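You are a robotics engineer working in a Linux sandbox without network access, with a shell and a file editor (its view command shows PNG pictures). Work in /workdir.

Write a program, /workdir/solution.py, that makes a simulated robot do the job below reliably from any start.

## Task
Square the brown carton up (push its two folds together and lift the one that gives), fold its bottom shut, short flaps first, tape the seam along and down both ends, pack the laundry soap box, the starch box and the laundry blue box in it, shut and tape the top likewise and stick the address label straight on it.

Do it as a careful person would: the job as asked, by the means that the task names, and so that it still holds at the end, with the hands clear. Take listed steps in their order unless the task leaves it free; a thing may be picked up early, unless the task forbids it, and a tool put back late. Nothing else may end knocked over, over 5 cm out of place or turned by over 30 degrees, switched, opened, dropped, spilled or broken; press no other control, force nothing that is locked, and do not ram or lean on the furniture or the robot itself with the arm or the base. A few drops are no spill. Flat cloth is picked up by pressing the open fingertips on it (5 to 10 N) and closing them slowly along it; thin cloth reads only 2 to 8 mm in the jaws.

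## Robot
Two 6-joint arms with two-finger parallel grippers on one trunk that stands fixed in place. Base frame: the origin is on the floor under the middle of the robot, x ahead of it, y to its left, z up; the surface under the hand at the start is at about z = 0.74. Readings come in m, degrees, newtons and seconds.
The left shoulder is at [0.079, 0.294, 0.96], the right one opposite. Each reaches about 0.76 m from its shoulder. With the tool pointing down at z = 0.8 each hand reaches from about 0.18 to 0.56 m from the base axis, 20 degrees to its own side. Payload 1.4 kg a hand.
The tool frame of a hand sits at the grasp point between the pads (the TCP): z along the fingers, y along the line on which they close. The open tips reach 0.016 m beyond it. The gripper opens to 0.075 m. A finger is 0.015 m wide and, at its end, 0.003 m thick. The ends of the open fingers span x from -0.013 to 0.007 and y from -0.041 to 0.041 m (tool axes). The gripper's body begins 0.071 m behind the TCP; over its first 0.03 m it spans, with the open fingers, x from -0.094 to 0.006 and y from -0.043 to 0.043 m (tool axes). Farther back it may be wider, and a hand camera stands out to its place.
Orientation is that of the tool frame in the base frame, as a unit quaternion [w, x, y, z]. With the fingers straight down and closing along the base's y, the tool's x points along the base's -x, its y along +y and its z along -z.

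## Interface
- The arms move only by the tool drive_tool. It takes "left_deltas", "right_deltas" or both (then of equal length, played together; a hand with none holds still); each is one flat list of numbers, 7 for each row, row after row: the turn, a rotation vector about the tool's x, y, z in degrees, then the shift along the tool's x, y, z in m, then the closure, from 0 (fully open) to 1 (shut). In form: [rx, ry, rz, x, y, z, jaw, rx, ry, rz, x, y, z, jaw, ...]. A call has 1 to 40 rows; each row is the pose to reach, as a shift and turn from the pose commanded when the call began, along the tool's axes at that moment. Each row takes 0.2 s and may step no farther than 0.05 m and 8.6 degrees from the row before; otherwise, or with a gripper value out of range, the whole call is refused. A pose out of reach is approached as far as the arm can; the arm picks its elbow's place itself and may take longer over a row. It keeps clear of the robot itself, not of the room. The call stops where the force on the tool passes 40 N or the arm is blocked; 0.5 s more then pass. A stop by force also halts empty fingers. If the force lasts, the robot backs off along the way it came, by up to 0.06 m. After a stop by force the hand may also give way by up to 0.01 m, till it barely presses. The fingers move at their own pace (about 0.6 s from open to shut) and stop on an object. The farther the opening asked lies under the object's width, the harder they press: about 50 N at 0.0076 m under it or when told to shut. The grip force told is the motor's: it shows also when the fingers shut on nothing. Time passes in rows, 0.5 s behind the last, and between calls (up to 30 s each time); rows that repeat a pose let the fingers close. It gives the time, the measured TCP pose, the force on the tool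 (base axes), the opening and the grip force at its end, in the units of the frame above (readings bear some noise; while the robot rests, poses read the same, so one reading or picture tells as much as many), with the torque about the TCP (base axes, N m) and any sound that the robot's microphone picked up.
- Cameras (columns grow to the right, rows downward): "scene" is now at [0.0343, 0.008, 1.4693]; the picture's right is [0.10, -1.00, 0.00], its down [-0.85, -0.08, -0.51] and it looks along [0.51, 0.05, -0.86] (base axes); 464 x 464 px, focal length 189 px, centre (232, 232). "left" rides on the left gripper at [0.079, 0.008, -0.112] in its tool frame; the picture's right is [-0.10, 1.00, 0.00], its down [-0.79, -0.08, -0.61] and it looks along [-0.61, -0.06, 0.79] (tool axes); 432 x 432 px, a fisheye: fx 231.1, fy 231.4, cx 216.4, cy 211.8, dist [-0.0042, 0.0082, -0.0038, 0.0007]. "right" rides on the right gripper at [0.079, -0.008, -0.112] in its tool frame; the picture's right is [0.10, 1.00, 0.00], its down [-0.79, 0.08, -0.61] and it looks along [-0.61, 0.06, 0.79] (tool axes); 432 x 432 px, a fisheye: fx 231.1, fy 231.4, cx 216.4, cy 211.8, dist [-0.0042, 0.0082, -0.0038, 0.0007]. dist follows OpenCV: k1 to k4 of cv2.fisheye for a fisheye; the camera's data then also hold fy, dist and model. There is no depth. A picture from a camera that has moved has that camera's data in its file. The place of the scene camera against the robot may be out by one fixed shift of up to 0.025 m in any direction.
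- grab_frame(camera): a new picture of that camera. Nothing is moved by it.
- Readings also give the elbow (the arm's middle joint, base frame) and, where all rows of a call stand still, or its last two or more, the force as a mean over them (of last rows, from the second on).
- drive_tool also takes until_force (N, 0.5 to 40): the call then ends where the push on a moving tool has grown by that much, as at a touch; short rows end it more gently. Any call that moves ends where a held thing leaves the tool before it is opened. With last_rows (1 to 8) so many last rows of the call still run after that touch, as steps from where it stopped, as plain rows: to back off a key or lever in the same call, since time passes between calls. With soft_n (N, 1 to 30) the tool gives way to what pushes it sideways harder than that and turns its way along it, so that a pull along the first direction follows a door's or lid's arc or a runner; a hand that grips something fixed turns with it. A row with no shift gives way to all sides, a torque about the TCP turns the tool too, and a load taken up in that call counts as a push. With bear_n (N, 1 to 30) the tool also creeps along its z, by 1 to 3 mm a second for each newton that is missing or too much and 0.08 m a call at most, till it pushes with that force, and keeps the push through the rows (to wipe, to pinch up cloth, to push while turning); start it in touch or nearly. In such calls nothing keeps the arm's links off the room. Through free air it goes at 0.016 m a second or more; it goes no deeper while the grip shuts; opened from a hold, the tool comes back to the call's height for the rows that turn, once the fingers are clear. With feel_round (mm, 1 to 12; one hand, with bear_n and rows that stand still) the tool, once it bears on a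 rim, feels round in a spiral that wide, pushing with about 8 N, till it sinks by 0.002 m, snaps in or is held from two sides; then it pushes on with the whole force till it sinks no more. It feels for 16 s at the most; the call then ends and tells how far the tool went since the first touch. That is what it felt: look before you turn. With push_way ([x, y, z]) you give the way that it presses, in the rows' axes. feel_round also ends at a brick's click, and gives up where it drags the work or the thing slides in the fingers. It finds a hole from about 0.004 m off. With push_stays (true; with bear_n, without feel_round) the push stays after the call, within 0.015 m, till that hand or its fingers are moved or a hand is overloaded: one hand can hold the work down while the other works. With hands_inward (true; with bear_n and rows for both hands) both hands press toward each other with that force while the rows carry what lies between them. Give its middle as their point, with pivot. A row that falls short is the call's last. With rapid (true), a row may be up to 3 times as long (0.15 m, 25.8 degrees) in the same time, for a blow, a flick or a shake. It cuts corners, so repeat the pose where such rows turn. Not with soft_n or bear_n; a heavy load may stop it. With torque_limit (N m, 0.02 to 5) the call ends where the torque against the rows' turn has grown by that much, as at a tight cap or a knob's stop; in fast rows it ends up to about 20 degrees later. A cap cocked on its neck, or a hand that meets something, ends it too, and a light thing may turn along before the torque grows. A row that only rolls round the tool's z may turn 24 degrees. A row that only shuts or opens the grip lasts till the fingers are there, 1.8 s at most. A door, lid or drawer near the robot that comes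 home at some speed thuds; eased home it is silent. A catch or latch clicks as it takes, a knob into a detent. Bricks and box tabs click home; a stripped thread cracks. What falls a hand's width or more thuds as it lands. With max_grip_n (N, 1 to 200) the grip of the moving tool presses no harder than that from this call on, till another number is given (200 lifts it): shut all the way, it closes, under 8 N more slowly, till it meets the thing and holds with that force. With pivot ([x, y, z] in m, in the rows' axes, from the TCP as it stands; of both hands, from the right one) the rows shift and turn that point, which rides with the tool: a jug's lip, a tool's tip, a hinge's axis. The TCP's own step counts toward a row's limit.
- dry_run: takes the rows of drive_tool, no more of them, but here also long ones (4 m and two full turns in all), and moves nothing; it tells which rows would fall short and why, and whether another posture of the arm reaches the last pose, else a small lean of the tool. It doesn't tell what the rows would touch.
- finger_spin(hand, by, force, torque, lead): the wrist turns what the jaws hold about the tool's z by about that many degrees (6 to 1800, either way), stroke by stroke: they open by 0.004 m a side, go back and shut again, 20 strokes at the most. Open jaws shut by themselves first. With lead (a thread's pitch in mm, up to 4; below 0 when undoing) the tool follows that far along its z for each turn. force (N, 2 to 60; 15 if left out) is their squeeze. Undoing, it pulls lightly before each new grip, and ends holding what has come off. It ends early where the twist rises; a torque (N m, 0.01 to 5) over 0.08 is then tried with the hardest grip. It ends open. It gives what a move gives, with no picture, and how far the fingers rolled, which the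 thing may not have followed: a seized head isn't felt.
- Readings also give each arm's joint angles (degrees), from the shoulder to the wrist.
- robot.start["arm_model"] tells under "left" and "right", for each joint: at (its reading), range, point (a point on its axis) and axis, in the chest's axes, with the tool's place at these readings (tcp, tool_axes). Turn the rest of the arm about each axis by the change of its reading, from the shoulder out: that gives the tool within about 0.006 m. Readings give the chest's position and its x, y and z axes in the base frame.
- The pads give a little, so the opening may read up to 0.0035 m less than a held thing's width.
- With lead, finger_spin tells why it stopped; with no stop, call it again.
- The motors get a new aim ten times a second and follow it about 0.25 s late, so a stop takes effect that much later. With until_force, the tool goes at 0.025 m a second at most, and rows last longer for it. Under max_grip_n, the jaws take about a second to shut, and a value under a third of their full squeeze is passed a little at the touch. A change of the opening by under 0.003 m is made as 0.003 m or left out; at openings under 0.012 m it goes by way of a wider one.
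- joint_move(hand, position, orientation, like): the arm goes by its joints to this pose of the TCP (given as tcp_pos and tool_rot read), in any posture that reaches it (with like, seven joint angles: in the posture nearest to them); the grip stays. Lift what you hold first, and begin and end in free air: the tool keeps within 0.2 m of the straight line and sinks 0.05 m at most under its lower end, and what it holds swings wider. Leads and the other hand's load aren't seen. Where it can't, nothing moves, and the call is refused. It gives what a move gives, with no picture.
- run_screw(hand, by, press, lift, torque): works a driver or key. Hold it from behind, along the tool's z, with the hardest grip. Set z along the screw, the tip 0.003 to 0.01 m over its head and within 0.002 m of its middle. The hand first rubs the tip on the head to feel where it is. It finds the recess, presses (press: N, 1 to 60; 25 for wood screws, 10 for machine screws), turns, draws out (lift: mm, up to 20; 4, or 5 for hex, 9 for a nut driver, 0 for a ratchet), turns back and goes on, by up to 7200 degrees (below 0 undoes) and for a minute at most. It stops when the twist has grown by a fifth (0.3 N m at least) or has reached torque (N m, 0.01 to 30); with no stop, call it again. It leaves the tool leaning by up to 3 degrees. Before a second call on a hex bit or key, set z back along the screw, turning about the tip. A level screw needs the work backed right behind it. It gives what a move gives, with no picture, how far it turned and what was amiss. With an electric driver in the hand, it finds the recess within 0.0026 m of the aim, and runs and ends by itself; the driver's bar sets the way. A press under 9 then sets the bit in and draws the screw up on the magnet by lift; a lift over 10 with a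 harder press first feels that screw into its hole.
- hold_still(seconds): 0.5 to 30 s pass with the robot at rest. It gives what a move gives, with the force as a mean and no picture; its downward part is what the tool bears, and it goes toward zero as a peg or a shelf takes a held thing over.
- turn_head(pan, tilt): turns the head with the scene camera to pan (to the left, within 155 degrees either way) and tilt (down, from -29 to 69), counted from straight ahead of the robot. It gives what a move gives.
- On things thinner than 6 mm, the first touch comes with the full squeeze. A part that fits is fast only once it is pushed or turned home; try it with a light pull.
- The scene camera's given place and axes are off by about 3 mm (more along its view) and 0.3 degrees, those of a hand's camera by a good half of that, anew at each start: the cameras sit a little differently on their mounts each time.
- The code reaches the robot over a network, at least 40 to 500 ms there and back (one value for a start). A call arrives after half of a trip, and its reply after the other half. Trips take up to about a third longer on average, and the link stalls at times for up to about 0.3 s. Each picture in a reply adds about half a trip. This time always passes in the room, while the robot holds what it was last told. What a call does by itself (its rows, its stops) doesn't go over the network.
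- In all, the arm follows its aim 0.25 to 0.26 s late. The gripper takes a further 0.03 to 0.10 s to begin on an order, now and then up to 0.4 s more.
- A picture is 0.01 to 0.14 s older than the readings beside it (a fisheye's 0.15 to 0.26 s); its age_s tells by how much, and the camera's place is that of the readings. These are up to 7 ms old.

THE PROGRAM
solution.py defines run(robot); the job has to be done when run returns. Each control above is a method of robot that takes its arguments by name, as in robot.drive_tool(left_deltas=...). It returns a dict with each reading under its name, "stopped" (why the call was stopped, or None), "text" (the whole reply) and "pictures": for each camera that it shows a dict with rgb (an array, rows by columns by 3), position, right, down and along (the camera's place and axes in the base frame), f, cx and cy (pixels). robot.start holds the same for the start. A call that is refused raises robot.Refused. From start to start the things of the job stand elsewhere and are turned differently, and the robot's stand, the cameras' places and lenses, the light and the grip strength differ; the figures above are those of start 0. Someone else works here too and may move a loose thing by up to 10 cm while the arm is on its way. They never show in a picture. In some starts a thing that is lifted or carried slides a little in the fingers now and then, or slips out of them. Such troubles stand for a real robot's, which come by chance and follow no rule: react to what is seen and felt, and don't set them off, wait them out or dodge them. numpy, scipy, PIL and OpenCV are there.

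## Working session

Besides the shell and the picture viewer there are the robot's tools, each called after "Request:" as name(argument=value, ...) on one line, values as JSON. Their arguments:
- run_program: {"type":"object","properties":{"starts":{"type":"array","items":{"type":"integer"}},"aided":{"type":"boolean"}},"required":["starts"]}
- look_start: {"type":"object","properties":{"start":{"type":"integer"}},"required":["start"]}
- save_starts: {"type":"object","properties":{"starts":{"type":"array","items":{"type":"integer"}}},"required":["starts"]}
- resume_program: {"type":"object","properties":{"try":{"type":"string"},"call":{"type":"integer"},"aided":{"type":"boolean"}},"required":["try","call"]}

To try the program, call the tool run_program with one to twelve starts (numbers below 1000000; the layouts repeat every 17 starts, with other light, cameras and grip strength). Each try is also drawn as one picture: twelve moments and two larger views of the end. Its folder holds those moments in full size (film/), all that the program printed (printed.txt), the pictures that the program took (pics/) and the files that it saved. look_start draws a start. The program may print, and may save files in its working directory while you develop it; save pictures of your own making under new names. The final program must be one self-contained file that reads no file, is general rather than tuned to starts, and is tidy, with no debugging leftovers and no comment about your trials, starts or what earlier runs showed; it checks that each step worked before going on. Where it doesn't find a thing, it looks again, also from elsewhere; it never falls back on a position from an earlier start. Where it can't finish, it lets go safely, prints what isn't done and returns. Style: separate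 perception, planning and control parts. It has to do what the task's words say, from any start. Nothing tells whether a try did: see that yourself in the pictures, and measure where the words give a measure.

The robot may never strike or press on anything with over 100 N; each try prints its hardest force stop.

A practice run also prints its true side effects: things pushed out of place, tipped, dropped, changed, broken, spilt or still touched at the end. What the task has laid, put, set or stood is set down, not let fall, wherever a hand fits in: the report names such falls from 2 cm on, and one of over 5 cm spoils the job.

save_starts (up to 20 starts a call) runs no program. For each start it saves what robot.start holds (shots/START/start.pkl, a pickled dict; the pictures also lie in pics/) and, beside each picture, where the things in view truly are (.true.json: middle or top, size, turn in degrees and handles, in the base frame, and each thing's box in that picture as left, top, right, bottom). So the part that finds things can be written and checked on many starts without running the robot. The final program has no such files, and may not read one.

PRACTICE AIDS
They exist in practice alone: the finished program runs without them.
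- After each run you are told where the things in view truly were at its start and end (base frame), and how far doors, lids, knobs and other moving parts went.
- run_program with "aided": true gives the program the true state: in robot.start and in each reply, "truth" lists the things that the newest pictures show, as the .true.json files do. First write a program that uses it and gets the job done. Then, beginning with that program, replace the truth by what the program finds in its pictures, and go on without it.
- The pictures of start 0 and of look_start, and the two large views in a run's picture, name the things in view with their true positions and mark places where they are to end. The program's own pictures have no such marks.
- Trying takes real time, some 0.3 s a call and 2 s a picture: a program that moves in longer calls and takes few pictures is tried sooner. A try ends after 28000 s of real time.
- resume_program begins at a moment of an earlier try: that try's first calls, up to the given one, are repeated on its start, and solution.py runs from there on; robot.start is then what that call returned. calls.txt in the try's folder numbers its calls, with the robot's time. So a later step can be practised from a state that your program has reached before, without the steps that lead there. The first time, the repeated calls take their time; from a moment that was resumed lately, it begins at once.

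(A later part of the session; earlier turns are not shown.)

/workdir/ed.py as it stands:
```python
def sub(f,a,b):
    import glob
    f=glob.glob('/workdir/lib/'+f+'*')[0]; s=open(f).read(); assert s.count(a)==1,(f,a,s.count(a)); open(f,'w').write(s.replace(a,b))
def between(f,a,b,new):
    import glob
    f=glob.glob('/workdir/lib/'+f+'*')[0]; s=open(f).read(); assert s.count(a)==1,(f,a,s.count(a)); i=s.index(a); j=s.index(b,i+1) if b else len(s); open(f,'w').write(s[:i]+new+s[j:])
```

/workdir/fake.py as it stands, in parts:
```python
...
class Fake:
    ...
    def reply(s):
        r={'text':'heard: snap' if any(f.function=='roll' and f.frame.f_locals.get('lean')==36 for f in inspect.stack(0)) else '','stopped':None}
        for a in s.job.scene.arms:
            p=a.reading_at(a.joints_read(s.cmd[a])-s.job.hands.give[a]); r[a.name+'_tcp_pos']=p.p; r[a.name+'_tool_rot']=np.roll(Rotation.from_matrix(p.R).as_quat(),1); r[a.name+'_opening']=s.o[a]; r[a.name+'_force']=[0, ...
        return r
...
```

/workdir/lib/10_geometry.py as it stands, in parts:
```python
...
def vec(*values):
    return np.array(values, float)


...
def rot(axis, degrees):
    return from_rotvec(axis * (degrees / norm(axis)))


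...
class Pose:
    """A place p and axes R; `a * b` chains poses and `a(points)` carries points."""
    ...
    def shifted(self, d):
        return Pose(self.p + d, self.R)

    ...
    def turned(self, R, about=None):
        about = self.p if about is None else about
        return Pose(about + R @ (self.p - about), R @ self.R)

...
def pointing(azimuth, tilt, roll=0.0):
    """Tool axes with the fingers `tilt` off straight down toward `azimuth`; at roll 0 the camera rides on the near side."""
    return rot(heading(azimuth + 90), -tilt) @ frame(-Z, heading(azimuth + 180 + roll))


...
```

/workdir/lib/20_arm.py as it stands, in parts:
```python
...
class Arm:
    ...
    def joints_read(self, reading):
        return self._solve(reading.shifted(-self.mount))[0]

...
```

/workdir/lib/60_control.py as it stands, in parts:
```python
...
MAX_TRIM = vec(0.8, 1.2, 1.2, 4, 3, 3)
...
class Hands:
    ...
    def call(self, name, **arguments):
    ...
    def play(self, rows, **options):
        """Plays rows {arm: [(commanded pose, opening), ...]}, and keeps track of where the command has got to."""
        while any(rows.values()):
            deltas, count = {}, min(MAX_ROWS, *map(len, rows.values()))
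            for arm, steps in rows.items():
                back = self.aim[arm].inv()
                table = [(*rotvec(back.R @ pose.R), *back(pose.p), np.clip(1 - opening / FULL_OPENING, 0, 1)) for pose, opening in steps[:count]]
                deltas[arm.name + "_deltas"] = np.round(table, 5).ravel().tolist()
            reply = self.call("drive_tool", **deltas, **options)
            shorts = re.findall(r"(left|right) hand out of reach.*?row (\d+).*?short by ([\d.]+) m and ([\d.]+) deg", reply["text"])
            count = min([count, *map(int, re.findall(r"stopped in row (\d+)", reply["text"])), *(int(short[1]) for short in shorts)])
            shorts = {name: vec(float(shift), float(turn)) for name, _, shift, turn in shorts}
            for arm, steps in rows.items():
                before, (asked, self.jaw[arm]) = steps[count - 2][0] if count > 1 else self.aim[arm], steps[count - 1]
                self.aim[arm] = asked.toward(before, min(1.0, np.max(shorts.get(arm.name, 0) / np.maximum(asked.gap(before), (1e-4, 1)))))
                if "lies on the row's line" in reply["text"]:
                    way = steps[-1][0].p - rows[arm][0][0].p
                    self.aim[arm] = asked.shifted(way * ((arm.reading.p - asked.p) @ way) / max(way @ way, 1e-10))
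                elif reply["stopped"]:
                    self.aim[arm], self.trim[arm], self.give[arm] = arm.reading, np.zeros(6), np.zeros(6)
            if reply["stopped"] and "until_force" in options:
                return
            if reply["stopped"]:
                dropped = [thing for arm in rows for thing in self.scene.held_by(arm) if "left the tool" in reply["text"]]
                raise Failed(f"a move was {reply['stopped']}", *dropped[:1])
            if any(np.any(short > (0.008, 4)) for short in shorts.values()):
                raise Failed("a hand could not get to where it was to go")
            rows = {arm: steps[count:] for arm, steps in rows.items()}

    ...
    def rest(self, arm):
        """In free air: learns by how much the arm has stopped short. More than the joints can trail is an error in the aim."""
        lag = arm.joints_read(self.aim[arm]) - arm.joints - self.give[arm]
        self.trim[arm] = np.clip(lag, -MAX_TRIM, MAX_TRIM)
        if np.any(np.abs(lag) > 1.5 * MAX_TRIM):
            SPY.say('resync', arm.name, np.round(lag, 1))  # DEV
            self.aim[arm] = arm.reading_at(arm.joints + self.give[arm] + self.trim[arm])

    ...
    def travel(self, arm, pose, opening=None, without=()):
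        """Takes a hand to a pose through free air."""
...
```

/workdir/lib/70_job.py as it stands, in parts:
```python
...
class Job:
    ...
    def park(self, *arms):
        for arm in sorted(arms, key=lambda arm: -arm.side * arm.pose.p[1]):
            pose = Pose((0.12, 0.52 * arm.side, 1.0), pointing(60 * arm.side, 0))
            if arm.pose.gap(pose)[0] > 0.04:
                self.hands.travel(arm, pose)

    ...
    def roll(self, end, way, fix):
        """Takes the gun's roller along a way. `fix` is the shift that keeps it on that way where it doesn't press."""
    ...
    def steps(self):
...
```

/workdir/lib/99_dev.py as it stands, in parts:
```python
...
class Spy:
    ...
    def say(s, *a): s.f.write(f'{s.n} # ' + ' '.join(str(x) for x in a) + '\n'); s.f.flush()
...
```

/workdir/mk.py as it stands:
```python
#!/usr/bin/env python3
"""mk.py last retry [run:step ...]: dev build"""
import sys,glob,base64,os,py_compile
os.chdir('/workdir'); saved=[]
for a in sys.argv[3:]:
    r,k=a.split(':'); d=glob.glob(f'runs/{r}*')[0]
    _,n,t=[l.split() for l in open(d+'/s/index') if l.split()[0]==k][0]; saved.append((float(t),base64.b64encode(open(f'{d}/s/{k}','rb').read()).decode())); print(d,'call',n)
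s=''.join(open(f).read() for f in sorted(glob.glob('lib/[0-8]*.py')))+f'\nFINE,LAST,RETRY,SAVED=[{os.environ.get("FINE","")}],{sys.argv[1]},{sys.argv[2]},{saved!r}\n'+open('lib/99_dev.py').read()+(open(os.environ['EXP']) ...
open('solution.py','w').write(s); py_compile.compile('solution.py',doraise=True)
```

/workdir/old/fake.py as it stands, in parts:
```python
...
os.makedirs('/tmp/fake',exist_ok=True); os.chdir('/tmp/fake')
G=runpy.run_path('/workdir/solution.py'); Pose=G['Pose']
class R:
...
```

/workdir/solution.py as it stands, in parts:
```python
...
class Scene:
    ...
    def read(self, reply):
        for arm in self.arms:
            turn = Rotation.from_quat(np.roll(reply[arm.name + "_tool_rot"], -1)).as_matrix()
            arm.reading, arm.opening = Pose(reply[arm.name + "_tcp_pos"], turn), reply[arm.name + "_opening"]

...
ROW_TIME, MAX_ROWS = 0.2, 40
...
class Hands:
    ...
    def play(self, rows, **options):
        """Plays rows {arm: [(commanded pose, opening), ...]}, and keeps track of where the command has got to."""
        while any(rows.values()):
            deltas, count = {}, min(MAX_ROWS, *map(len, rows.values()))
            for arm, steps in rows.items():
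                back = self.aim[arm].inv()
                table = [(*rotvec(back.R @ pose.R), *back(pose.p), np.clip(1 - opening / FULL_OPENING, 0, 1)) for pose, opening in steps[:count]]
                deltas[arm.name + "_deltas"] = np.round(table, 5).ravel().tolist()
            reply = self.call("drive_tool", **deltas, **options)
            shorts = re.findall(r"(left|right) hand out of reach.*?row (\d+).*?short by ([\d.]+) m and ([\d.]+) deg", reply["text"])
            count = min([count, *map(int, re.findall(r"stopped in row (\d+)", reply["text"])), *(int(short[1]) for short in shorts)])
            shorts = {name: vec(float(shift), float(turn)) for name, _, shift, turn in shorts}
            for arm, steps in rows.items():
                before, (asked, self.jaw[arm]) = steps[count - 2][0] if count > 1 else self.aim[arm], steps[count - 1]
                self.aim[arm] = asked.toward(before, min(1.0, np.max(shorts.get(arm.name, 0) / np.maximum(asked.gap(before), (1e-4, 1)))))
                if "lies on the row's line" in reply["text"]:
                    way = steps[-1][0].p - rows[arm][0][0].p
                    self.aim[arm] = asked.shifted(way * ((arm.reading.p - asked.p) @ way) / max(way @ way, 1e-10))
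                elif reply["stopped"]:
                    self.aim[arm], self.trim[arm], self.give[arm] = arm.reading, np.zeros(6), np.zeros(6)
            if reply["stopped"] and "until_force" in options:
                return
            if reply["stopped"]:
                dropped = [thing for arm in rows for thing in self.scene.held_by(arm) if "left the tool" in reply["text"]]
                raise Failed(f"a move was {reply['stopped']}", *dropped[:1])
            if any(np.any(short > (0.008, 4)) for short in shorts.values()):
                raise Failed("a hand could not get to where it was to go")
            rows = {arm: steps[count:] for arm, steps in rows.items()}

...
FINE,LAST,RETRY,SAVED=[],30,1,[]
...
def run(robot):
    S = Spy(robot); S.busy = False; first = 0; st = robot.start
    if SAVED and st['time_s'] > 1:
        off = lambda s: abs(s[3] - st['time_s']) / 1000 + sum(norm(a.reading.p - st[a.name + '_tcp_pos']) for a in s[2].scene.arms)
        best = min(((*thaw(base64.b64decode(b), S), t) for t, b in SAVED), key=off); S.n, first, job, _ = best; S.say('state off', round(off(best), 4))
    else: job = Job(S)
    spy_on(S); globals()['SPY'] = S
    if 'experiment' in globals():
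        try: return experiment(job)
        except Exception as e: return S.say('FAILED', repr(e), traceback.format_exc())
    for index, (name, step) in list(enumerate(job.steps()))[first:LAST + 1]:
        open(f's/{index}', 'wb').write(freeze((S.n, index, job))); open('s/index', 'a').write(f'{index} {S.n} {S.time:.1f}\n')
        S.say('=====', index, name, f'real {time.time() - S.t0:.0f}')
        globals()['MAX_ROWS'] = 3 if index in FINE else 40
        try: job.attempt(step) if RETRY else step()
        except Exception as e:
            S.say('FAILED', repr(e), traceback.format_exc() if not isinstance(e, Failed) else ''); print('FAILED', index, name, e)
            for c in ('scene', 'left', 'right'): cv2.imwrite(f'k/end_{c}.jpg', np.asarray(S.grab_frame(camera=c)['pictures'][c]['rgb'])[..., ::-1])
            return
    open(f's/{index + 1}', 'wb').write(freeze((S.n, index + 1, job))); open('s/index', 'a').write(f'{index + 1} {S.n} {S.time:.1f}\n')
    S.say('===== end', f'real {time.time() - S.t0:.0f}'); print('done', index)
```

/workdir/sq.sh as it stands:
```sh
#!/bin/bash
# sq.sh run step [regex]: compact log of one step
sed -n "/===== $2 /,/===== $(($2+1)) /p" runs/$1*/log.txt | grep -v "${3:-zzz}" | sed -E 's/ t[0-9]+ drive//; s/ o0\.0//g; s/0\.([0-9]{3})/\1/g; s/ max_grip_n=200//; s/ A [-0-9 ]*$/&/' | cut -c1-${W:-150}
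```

```bash
cd /workdir; cat > exp/x5.py <<'E'
def experiment(job):
    h, sc = job.hands, job.scene
    job.park(*sc.arms)
    for arm in sc.arms:
        SPY.say('lag0', np.round(arm.joints_read(h.aim[arm]) - arm.joints, 2))
        goal = h.aim[arm].shifted(vec(0.01, 0, 0.01)).turned(rot(Z, 3), h.aim[arm].p) if arm is sc.left else h.aim[arm]
        q = np.roll(Rotation.from_matrix(goal.R).as_quat(), 1)
        j = arm.joints
        r = h.call('joint_move', hand=arm.name, position=goal.p.tolist(), orientation=q.tolist(), like=[j[0], j[1], 0, *j[2:]])
        SPY.say(r['text'], r[arm.name + '_joint angles'], np.round(j, 1))
        h.aim[arm] = goal
        SPY.say('lag1', np.round(arm.joints_read(h.aim[arm]) - arm.joints, 2))
        for k in range(2):
            h.play({arm: [(h.aim[arm], 0.075)] * 2})
            SPY.say('lag2', np.round(arm.joints_read(h.aim[arm]) - arm.joints, 2))
        for p in (Pose((0.35, 0.25 * arm.side, 1.0), pointing(0, 0)), Pose((0.12, 0.52 * arm.side, 1.0), pointing(60 * arm.side, 0))):
            h.travel(arm, p)
            SPY.say('lag3', np.round(arm.joints_read(h.aim[arm]) - arm.joints, 2))
        r = SPY.r.dry_run(**{arm.name + '_deltas': [0, 0, 0, 0, 0, 0, 0]}); SPY.say(r['text'])
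E
cat > /tmp/e.py <<'E'
from ed import *
sub('60','''                if "lies on the row's line" in reply["text"]:
                    way = steps[-1][0].p - rows[arm][0][0].p
                    self.aim[arm] = asked.shifted(way * ((arm.reading.p - asked.p) @ way) / max(way @ way, 1e-10))
                elif reply["stopped"]:''','''                if reply["stopped"]:''')
sub('60','np.abs(lag) > 1.5 * MAX_TRIM','np.abs(lag) > 15 * MAX_TRIM')
E
python3 /tmp/e.py 2>&1 || (cp /tmp/e.py e_.py; python3 e_.py); EXP=exp/x5.py ./mk.py 30 1
```

```text
(no output)
```

Request:
run_program(starts=[0], aided=true)

```text
start 0: the program ran to its end; ended at 25 s after 14 calls; force stops 0; side effects: none; picture: runs/087_start0/film.png
truly, at the start (base frame, m): brown carton middle [0.445, -0.088, 0.742], turned -88.0 degrees; laundry soap box middle [0.358, 0.17, 0.755], turned -145.0 degrees; brown carton inside top [0.403, -0.09, 0.813], turned -88.0 degrees; starch box middle [0.535, 0.088, 0.758], turned -168.0 degrees; laundry blue box middle [0.346, 0.267, 0.757], turned 44.0 degrees; address label middle [0.499, 0.217, 0.815], turned -71.0 degrees; brown carton left bottom flap middle [0.364, -0.061, 0.748], turned to 0.0 degrees (shut 90.0, open 0.0); label feeder middle [0.523, 0.225, 0.777], turned -71.0 degrees; brown carton front bottom flap middle [0.361, -0.092, 0.742], turned to 0.0 degrees (shut 90.0, open 0.0); brown carton left wall middle [0.444, -0.058, 0.748], turned to 2.0 degrees (shut 90.0, open 0.0); brown carton back bottom flap middle [0.366, -0.231, 0.751], turned to 0.0 degrees (shut 90.0, open 0.0); brown carton back wall middle [0.45, -0.228, 0.751], turned to 178.0 degrees (shut 90.0, open 0.0); brown carton left top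 flap middle [0.524, -0.055, 0.748], turned to 0.0 degrees (shut 90.0, open 0.0); brown carton front top flap middle [0.529, -0.085, 0.742], turned to 0.0 degrees (shut 90.0, open 0.0); brown carton back top flap middle [0.534, -0.225, 0.751], turned to 0.0 degrees (shut 90.0, open 0.0)
truly, at the end (base frame, m): brown carton middle [0.445, -0.088, 0.742], turned -88.0 degrees; laundry soap box middle [0.358, 0.17, 0.755], turned -145.0 degrees; brown carton inside top [0.403, -0.09, 0.813], turned -88.0 degrees; starch box middle [0.535, 0.088, 0.758], turned -168.0 degrees; laundry blue box middle [0.346, 0.267, 0.757], turned 44.0 degrees; address label middle [0.499, 0.217, 0.815], turned -71.0 degrees; brown carton right bottom flap middle [0.371, -0.261, 0.744], turned to -0.0 degrees (shut 90.0, open 0.0)
truly, parts that move: brown carton left bottom flap turns from 90 (shut) to 0 (open) degrees: 0 at the start, 0 to 0 on the way, 0 at the end; brown carton front bottom flap turns from 90 (shut) to 0 (open) degrees: 0 at the start, 0 to 0 on the way, 0 at the end; brown carton left wall turns from 90 (shut) to 0 (open) degrees: 2 at the start, 2 to 2 on the way, 2 at the end; brown carton back bottom flap turns from 90 (shut) to 0 (open) degrees: 0 at the start, 0 to 0 on the way, 0 at the end; brown carton back wall turns from 90 (shut) to 0 (open) degrees: 178 at the start, 178 to 178 on the way, 178 at the end; brown carton left top flap turns from 90 (shut) to 0 (open) degrees: 0 at the start, 0 to 0 on the way, 0 at the end; brown carton front top flap turns from 90 (shut) to 0 (open) degrees: 0 at the start, 0 to 0 on the way, 0 at the end; brown carton back top flap turns from 90 (shut) to 0 (open) degrees: 0 at the start, 0 to 0 on the way, 0 at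 the end
```

```bash
cd /workdir; cut -c1-420 runs/087*/log.txt
```

```text
1 t3 drive L11 L[0.119 0.521 1.000 F -0 -2 -1 o74.9] sq2 B0,0,?,0 T0,0,?,0 @0.445 -0.088 0.742 y-88 t0
2 t6 drive R14 R[0.122 -0.522 1.000 F 1 -2 1 o74.9] 
2 # lag0 [ 0.08 -0.1   0.09  0.09 -0.08 -0.02]
3 t8 joint hand=left position=[0.12998629534754574, 0.5205233595624295, 1.0099999999999998] orientation=[6.209333803583797e-17, -0.5224985647159487, 0.8526401643540924, 4.243931993624781e-17] like=[np.float64(-72.45688930165763), np.float64(-0.10823709413650562), 0, np.float64(100.17674446963669), np.float64(79.85425048689406), np.float64(90.0845713817183), np.float64(-12.35629971239428)] 
3 # time_s: 7.6
left_tcp_pos: [0.1295, 0.5208, 1.01]
left_tool_rot: [0.001, -0.519, 0.854, 0.002]
left_force: [-1.5, -2.2, -2.0]
left_wrist_torque: [0.05, 0.04, -0.04]
left_opening: 0.0749
left_grip_force: 0.0
left_joint angles: [-70.9, 0.7, 0.0, 97.1, 82.0, 90.1, -8.3]
left_elbow: [0.0681, 0.322, 1.2241]
right_tcp_pos: [0.1217, -0.5217, 1.0003]
right_tool_rot: [0.0, 0.501, 0.866, -0.004]
right_force: [-0.2, -2.7, 1.7]
right_wrist_torque: [-0.04, 0.01, 0.01]
right_opening: 0.0749
right_grip_force: 0.1
right_joint angles: [-72.0, 0.0, 0.0, 99.9, 79.7, 90.3, -11.9]
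right_elbow: [0.066, -0.3192, 1.2241]
chest position: [-0.0001, -0.0, 0.9601]
chest axes: [[1.0, 0.0, 0.0], [0.0, 1.0, 0.0], [0.0, 0.0, 1.0]]
head pan, tilt: [5.6, 59.0] [-70.9, 0.7, 0.0, 97.1, 82.0, 90.1, -8.3] [-72.5  -0.1 100.2  79.9  90.1 -12.4]
3 # lag1 [-0.02  0.2  -0.16  0.2  -0.1   0.41]
4 t9 drive L2 L[0.130 0.521 1.010 F -2 -2 -0 o74.9] 
4 # lag2 [-0.04 -0.09  0.17 -0.1  -0.16  0.29]
5 t10 drive L2 L[0.130 0.521 1.010 F -2 -2 -2 o74.9] 
5 # lag2 [-0.03 -0.11  0.22 -0.12 -0.16  0.29]
6 t13 drive L10 L[0.348 0.249 1.000 F 1 -0 0 o74.9] 
6 # lag3 [-0.03  0.36 -0.51  0.28  0.26  0.22]
7 t15 drive L10 L[0.119 0.521 1.002 F 1 2 0 o74.9] 
7 # lag3 [-0.06 -0.05  0.26 -0.27 -0.22 -0.23]
7 # every row is in reach
7 # lag0 [-0.4  -0.18  0.28  0.13 -0.26 -0.5 ]
8 t17 joint hand=right position=[0.12000000000000004, -0.52, 0.9999999999999999] orientation=[6.29116523053975e-17, 0.5000000000000001, 0.8660254037844386, -4.126933722370691e-17] like=[np.float64(-71.97697958130325), np.float64(-0.025740153599841165), 0, np.float64(99.9839937549271), np.float64(79.81215245749854), np.float64(90.25564487428156), np.float64(-11.876845193226654)] 
8 # time_s: 16.6
left_tcp_pos: [0.1196, 0.5211, 1.0018]
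left_tool_rot: [-0.004, -0.502, 0.865, 0.003]
left_force: [0.6, 1.3, 1.0]
left_wrist_torque: [0.02, 0.01, -0.01]
left_opening: 0.0749
left_grip_force: 0.1
left_joint angles: [-72.3, 0.2, 0.0, 99.5, 80.4, 90.5, -11.9]
left_elbow: [0.0659, 0.3199, 1.2239]
right_tcp_pos: [0.1208, -0.5209, 0.9997]
right_tool_rot: [-0.001, 0.501, 0.866, -0.003]
right_force: [1.1, -1.6, 0.9]
right_wrist_torque: [-0.03, 0.05, -0.04]
right_opening: 0.0749
right_grip_force: 0.1
right_joint angles: [-72.1, -0.2, 0.0, 100.2, 79.7, 90.3, -12.1]
right_elbow: [0.066, -0.3179, 1.2239]
chest position: [-0.0001, -0.0, 0.9601]
chest axes: [[1.0, 0.0, 0.0], [0.0, 1.0, 0.0], [0.0, 0.0, 1.0]]
head pan, tilt: [5.6, 59.0] [-72.1, -0.2, 0.0, 100.2, 79.7, 90.3, -12.1] [-72.   -0.  100.   79.8  90.3 -11.9]
8 # lag1 [-0.29 -0.11  0.05  0.2  -0.33 -0.39]
9 t18 drive R2 R[0.121 -0.521 1.000 F 1 -2 1 o74.9] 
9 # lag2 [-0.28 -0.08  0.02  0.2  -0.33 -0.38]
10 t19 drive R2 R[0.121 -0.521 1.000 F 1 -1 1 o74.9] 
10 # lag2 [-0.28 -0.08  0.02  0.2  -0.33 -0.38]
11 t22 drive R10 R[0.348 -0.252 1.000 F -2 0 -1 o74.9] 
11 # lag3 [ 0.03  0.03 -0.02  0.04  0.27  0.39]
12 t24 drive R10 R[0.119 -0.519 1.001 F 0 -3 0 o74.9] 
12 # lag3 [ 0.09 -0.06  0.15 -0.3   0.04 -0.22]
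12 # every row is in reach
```

```bash
cd /workdir; FINE=3 ./mk.py 3 0 086_start0:3; grep -a "^FINE,LAST" solution.py > /tmp/line; python3 - <<'E'
s=open('/workdir/runs/086_start0/solution.py').read().split('\n'); l=open('/tmp/line').read().strip()
s=[l if x.startswith('FINE,LAST') else x for x in s]
t='\n'.join(s).replace("globals()['MAX_ROWS'] = 3 if index in FINE else 40","pass").replace("deltas, count = {}, min(MAX_ROWS,","deltas, count = {}, min(2 if SPY.n >= 56 else 40,")
open('/workdir/solution.py','w').write(t)
E
grep -c "SPY.n >= 56" solution.py
```

```text
runs/086_start0 call 45
1
```

Request:
resume_program(try="086_start0", call=45, aided=true)

```text
start 0: the program ran to its end; ended at 126 s after 27 calls; force stops 0; side effects: none; picture: runs/088_start0/film.png
truly, at the start (base frame, m): brown carton middle [0.445, -0.088, 0.742], turned -88.0 degrees; laundry soap box middle [0.358, 0.17, 0.755], turned -145.0 degrees; brown carton inside top [0.403, -0.09, 0.813], turned -88.0 degrees; starch box middle [0.535, 0.088, 0.758], turned -168.0 degrees; laundry blue box middle [0.346, 0.267, 0.757], turned 44.0 degrees; address label middle [0.499, 0.217, 0.815], turned -71.0 degrees; brown carton left bottom flap middle [0.364, -0.061, 0.748], turned to 0.0 degrees (shut 90.0, open 0.0); label feeder middle [0.523, 0.225, 0.777], turned -71.0 degrees; brown carton front bottom flap middle [0.361, -0.092, 0.742], turned to 0.0 degrees (shut 90.0, open 0.0); brown carton left wall middle [0.444, -0.058, 0.748], turned to 2.0 degrees (shut 90.0, open 0.0); brown carton back bottom flap middle [0.366, -0.231, 0.751], turned to 0.0 degrees (shut 90.0, open 0.0); brown carton back wall middle [0.45, -0.228, 0.751], turned to 178.0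 degrees (shut 90.0, open 0.0); brown carton left top flap middle [0.524, -0.055, 0.748], turned to 0.0 degrees (shut 90.0, open 0.0); brown carton front top flap middle [0.529, -0.085, 0.742], turned to 0.0 degrees (shut 90.0, open 0.0); brown carton back top flap middle [0.534, -0.225, 0.751], turned to 0.0 degrees (shut 90.0, open 0.0)
truly, at the end (base frame, m): brown carton middle [0.435, -0.101, 0.859], turned -34.0 degrees; laundry soap box middle [0.358, 0.17, 0.755], turned -145.0 degrees; brown carton inside top [0.476, -0.042, 0.901], turned -34.0 degrees; starch box middle [0.54, 0.098, 0.758], turned -175.0 degrees; laundry blue box middle [0.346, 0.267, 0.757], turned 44.0 degrees; address label middle [0.499, 0.217, 0.815], turned -71.0 degrees
truly, parts that move: brown carton left bottom flap turns from 90 (shut) to 0 (open) degrees: 0 at the start, 0 to 0 on the way, 0 at the end; brown carton front bottom flap turns from 90 (shut) to 0 (open) degrees: 0 at the start, 0 to 0.1 on the way, 0.1 at the end; brown carton left wall turns from 90 (shut) to 0 (open) degrees: 2 at the start, 2 to 135 on the way, 77.7 at the end; brown carton back bottom flap turns from 90 (shut) to 0 (open) degrees: 0 at the start, -18.2 to 0 on the way, -6.1 at the end; brown carton back wall turns from 90 (shut) to 0 (open) degrees: 178 at the start, 45 to 178 on the way, 102.3 at the end; brown carton left top flap turns from 90 (shut) to 0 (open) degrees: 0 at the start, 0 to 0 on the way, 0 at the end; brown carton front top flap turns from 90 (shut) to 0 (open) degrees: 0 at the start, 0 to 1.4 on the way, 1.4 at the end; brown carton back top flap turns from 90 (shut) to 0 (open) degrees: 0 at the start, 0 to 0.2 on the way, 0.2 at the end
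FAILED 3 stand the carton bottom up the carton is not where it should be
```

```bash
cd /workdir; W=170 ./sq.sh 088 3 | tail -22
```

```text
49 L2 L[298 -136 904 F -0 2 -1 o74.9] T0,0,0,0
50 L5 L[355 -133 904 F -1 1 -1 o74.9] 
51 L3 L[362 -135 911 F 0 0 -2 o19.9] @451 -116 749 y-88 t4
52 L1 L[364 -137 921 F -0 1 2 o2.8] sq78 B0,-18,0,0 @448 -114 746 y-89 t4
53 L23 L[480 -123 965 F 4 -3 1 o2.4] B0,-6,0,0 @355 -191 866 y-53 t92
54 L16 until_force=8 L[482 -124 963 F -5 4 -1 o2.4] B0,-7,0,0 @358 -193 864 y-53 t92 !! stopped in row 10 (left hand): the force on the tool changed by as much as was ask
55 L1 L[482 -124 963 F -3 2 -1 o29.7] B0,-6,0,0 @356 -194 859 y-53 t90
56 L4 L[460 -085 992 F 2 -2 0 o29.7] T0,0,0,1
57 L2 L[498 -007 990 F 3 -3 0 o29.7] @397 -129 860 y-51 t91
58 L2 L[522 080 988 F 4 -3 2 o29.7] sq77 @451 -071 867 y-39 t93
59 L2 L[529 168 984 F 1 0 -1 o29.7] sq78 @464 -057 884 y-33 t101
60 L2 L[518 259 982 F -3 1 -1 o29.7] @435 -101 859 y-34 t90
61 L2 L[489 343 981 F 3 0 1 o29.7] 
62 L2 L[442 419 981 F 2 -0 -1 o29.7] 
63 L2 L[377 480 981 F 4 1 1 o29.7] 
64 L2 L[300 524 984 F 2 1 2 o29.7] 
65 L2 L[213 542 989 F 1 3 1 o29.7] 
66 L2 L[124 531 996 F -0 3 1 o29.7] 
67 L1 L[124 531 996 F 0 2 0 o29.7] 
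68 look scene carton 134/0.18 [-82 -93 1] starch 16/0.48 [-9 -2 -0] A 81 0 -5 0 0 0 0 0 0
69 look scene carton 95/0.28 [-82 -93 1] A 81 0 -5 0 0 0 0 0 0
69 # FAILED Failed('the carton is not where it should be') 
```

```bash
cd /workdir; cat lib/50_planning.py; sed -n '/def stand_up/,/def fold_short/p' lib/70_job.py | tail -12
```

```text
# ============================================================================
# Planning: free ways, and the choice among ways to do a thing
# ============================================================================

class Failed(Exception):
    """A step has gone wrong; `thing` is what is then in doubt."""

    def __init__(self, why, thing=None):
        super().__init__(why)
        self.thing = thing


TRUNK = [Block(Pose((0, 0, 0.7)), (0.335, 0.86, 0.325)), Block(Pose((-0.05, 0, 1.0)), (0.09, 0.09, 1.2))]
SHOULDERS = np.array([(0.06, 0.3 * side, z, radius) for side in (1, -1) for z, radius in ((0.88, 0.06), (0.93, 0.062), (0.985, 0.068))])
UNSEEN = Block(Pose((0.6, 0, 0.7)), (0.9, 2, 0.28))   # kept clear of until the table has been looked at
TIPS = 8   # so many of a hand's balls belong to its fingertips
CAMERA = 5   # and so many of the last to its camera
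SHUT_HAND, OPEN_HAND = hand_balls(0), hand_balls(FULL_OPENING)


class Room:
    """Blocks and balls to keep clear of."""

    def __init__(self, blocks, balls=None):
        self.solids, self.balls = Solids(blocks), balls

    @classmethod
    def of(cls, scene, arm, without=(), balls=None):
        """All that stands in an arm's way, the other arm included unless `balls` stand for it."""
        things = [thing for thing in scene.things() if thing not in without and (arm is None or thing.holder is not arm)]
        blocks = TRUNK + [block for thing in things for block in thing.hull()] + [scene.table or UNSEEN] * (scene.table not in without)
        others = [other.body() for other in scene.arms if arm not in (other, None) and other not in without]
        return cls(blocks, np.vstack([SHOULDERS, *(others if balls is None else [balls])]))

    def gap(self, balls):
        gap = self.solids.gap(balls)
        if self.balls is None:
            return gap
        return min(gap, float((cdist(balls[:, :3], self.balls[:, :3]) - balls[:, 3:] - self.balls[:, 3]).min()))


def joint_line(a, b, step=4.0):
    return np.linspace(a, b, 2 + int(np.abs(b - a).max() / step))


def find_way(starts, goals, gap_at):
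    """Postures from starts[0] to goals[0] between which the arm keeps well clear, or as clear as at the ends; or None.

    The further starts and goals are postures near them that are worth trying on the way.
    """
    ends = [(end, gap_at(end)) for end in (starts[0], goals[0])]

    def clear(a, b):
        line = joint_line(a, b, 3.0)
        return all(gap_at(joints) >= min([wanted] + [gap - 0.003 + wanted / 30 * np.abs(joints - end).max() for end, gap in ends])
                   for joints in line[np.argsort(np.abs(np.linspace(-1, 1, len(line))))])

    random = np.random.default_rng(0)
    for wanted in (0.03, 0.018, 0.009):
        trees = [[[end]] + [[end, via] for via in vias if clear(end, via)] for end, *vias in (starts, goals)]
        for out, back in sorted(product(*trees), key=lambda pair: len(pair[0]) + len(pair[1])):
            if clear(out[-1], back[-1]):
                return out + back[::-1]
        for attempt in range(250):
            own, other = trees[attempt % 2], trees[1 - attempt % 2]
            branch = own[random.integers(len(own))]
            toward = (other[0][0] - branch[-1]) * random.uniform(0, 0.6) * random.integers(2)
            via = branch[-1] + toward + random.normal(vec(0, -10, -8, 0, 0, 0), min(8 + attempt / 5, 30)) * random.uniform(0.3, 1)
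            via = np.clip(via, JOINT_LOW + 5, JOINT_HIGH - 5)
            if not clear(branch[-1], via):
                continue
            own.append(branch + [via])
            for rest in (other[0], min(other, key=lambda way: np.abs(way[-1] - via).max())):
                if clear(via, rest[-1]):
                    way = own[-1] + rest[::-1]
                    return way[::-1] if attempt % 2 else way
    return None


def escapes(arm, pose):
    """Postures in which the hand has drawn back or risen from a pose."""
    solved = [arm.solve(arm.eased(away)) for away in (pose.backed(0.06), pose.shifted(0.06 * Z), pose.shifted(0.13 * Z))]
    return [joints for joints, margin in solved if margin > 0]


Choice = namedtuple("Choice", "cost arm plan values")
NO_CHOICE = Choice(45.0, None, None, None)


def lack(have, wanted):
    return (1 - min(have, wanted) / wanted) ** 2


def ranked(cost, *values):
    """Values with a cost that grows by `cost` for each step away from the first."""
    return [(cost * abs((value - values[0]) / (values[1] - values[0])), value) for value in values]


def around(middle, step, count, cost):
    return ranked(cost, middle, *(middle + side * step * i for i in range(1, count + 1) for side in (1, -1)))


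def choose(arm, build, room, near=None, hand=SHUT_HAND, best=NO_CHOICE, **ranges):
    """The best plan that `build` makes from the ranked values, judged by the reach and the clearance of its key poses.

    `build` returns a plan and its key poses. `near` is what the fingertips may touch and the rest of the hand may come close to.
    """
    options = [(sum(cost for cost, _ in option), [value for _, value in option]) for option in product(*ranges.values())]
    for cost, values in sorted(options, key=lambda option: option[0]):
        if cost >= best.cost:
            break
        values = dict(zip(ranges, values))
        plan, poses = build(**values)
        if plan is None:
            continue
        postures, margin = [], 99.0
        for pose in poses:
            joints, own_margin = arm.solve(pose)
            postures.append(joints)
            margin = min(margin, own_margin)
            if margin < 0:
                break
        cost += 14 * lack(margin, 15)
        if margin < 0 or cost >= best.cost:
            continue
        bodies = [arm.balls(joints, hand) for joints in postures]
        cost += 25 * lack(room.gap(np.vstack(bodies)), 0.025)
        if near and cost < best.cost:
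            cost += 15 * lack(near.gap(np.vstack([body[TIPS:] for body in bodies])), 0.012)
        if cost < best.cost:
            best = Choice(cost, arm, plan, values)
    return best


def need(choice, what):
    if choice.plan is None:
        raise Failed(f"no hand can {what}")
    return choice


def body_at(arm, poses, hand=SHUT_HAND):
    return np.vstack([arm.balls(arm.solve(pose)[0], hand) for pose in poses])
        self.work_pose = turn.goal
        hands.move(arm, *turn.poses[:-1], turn.poses[-1].shifted(0.012 * Z), speed=0.1)
        hands.touch(arm, turn.poses[-1].shifted(-0.005 * Z))
        scene.put(carton, turn.goal, 0.012)
        scene.expect(carton.slot(end, wall), -5, 6)
        scene.expect(SQUARE, carton.square, 8 if end == BOTTOM else 0.5)
        hands.grip(arm, 0.03)
        hands.move(arm, turn.poses[-1].backed(0.06), speed=0.12)
        self.park(arm)
        self.sight(carton)

    def fold_short(self, end, wall):
```

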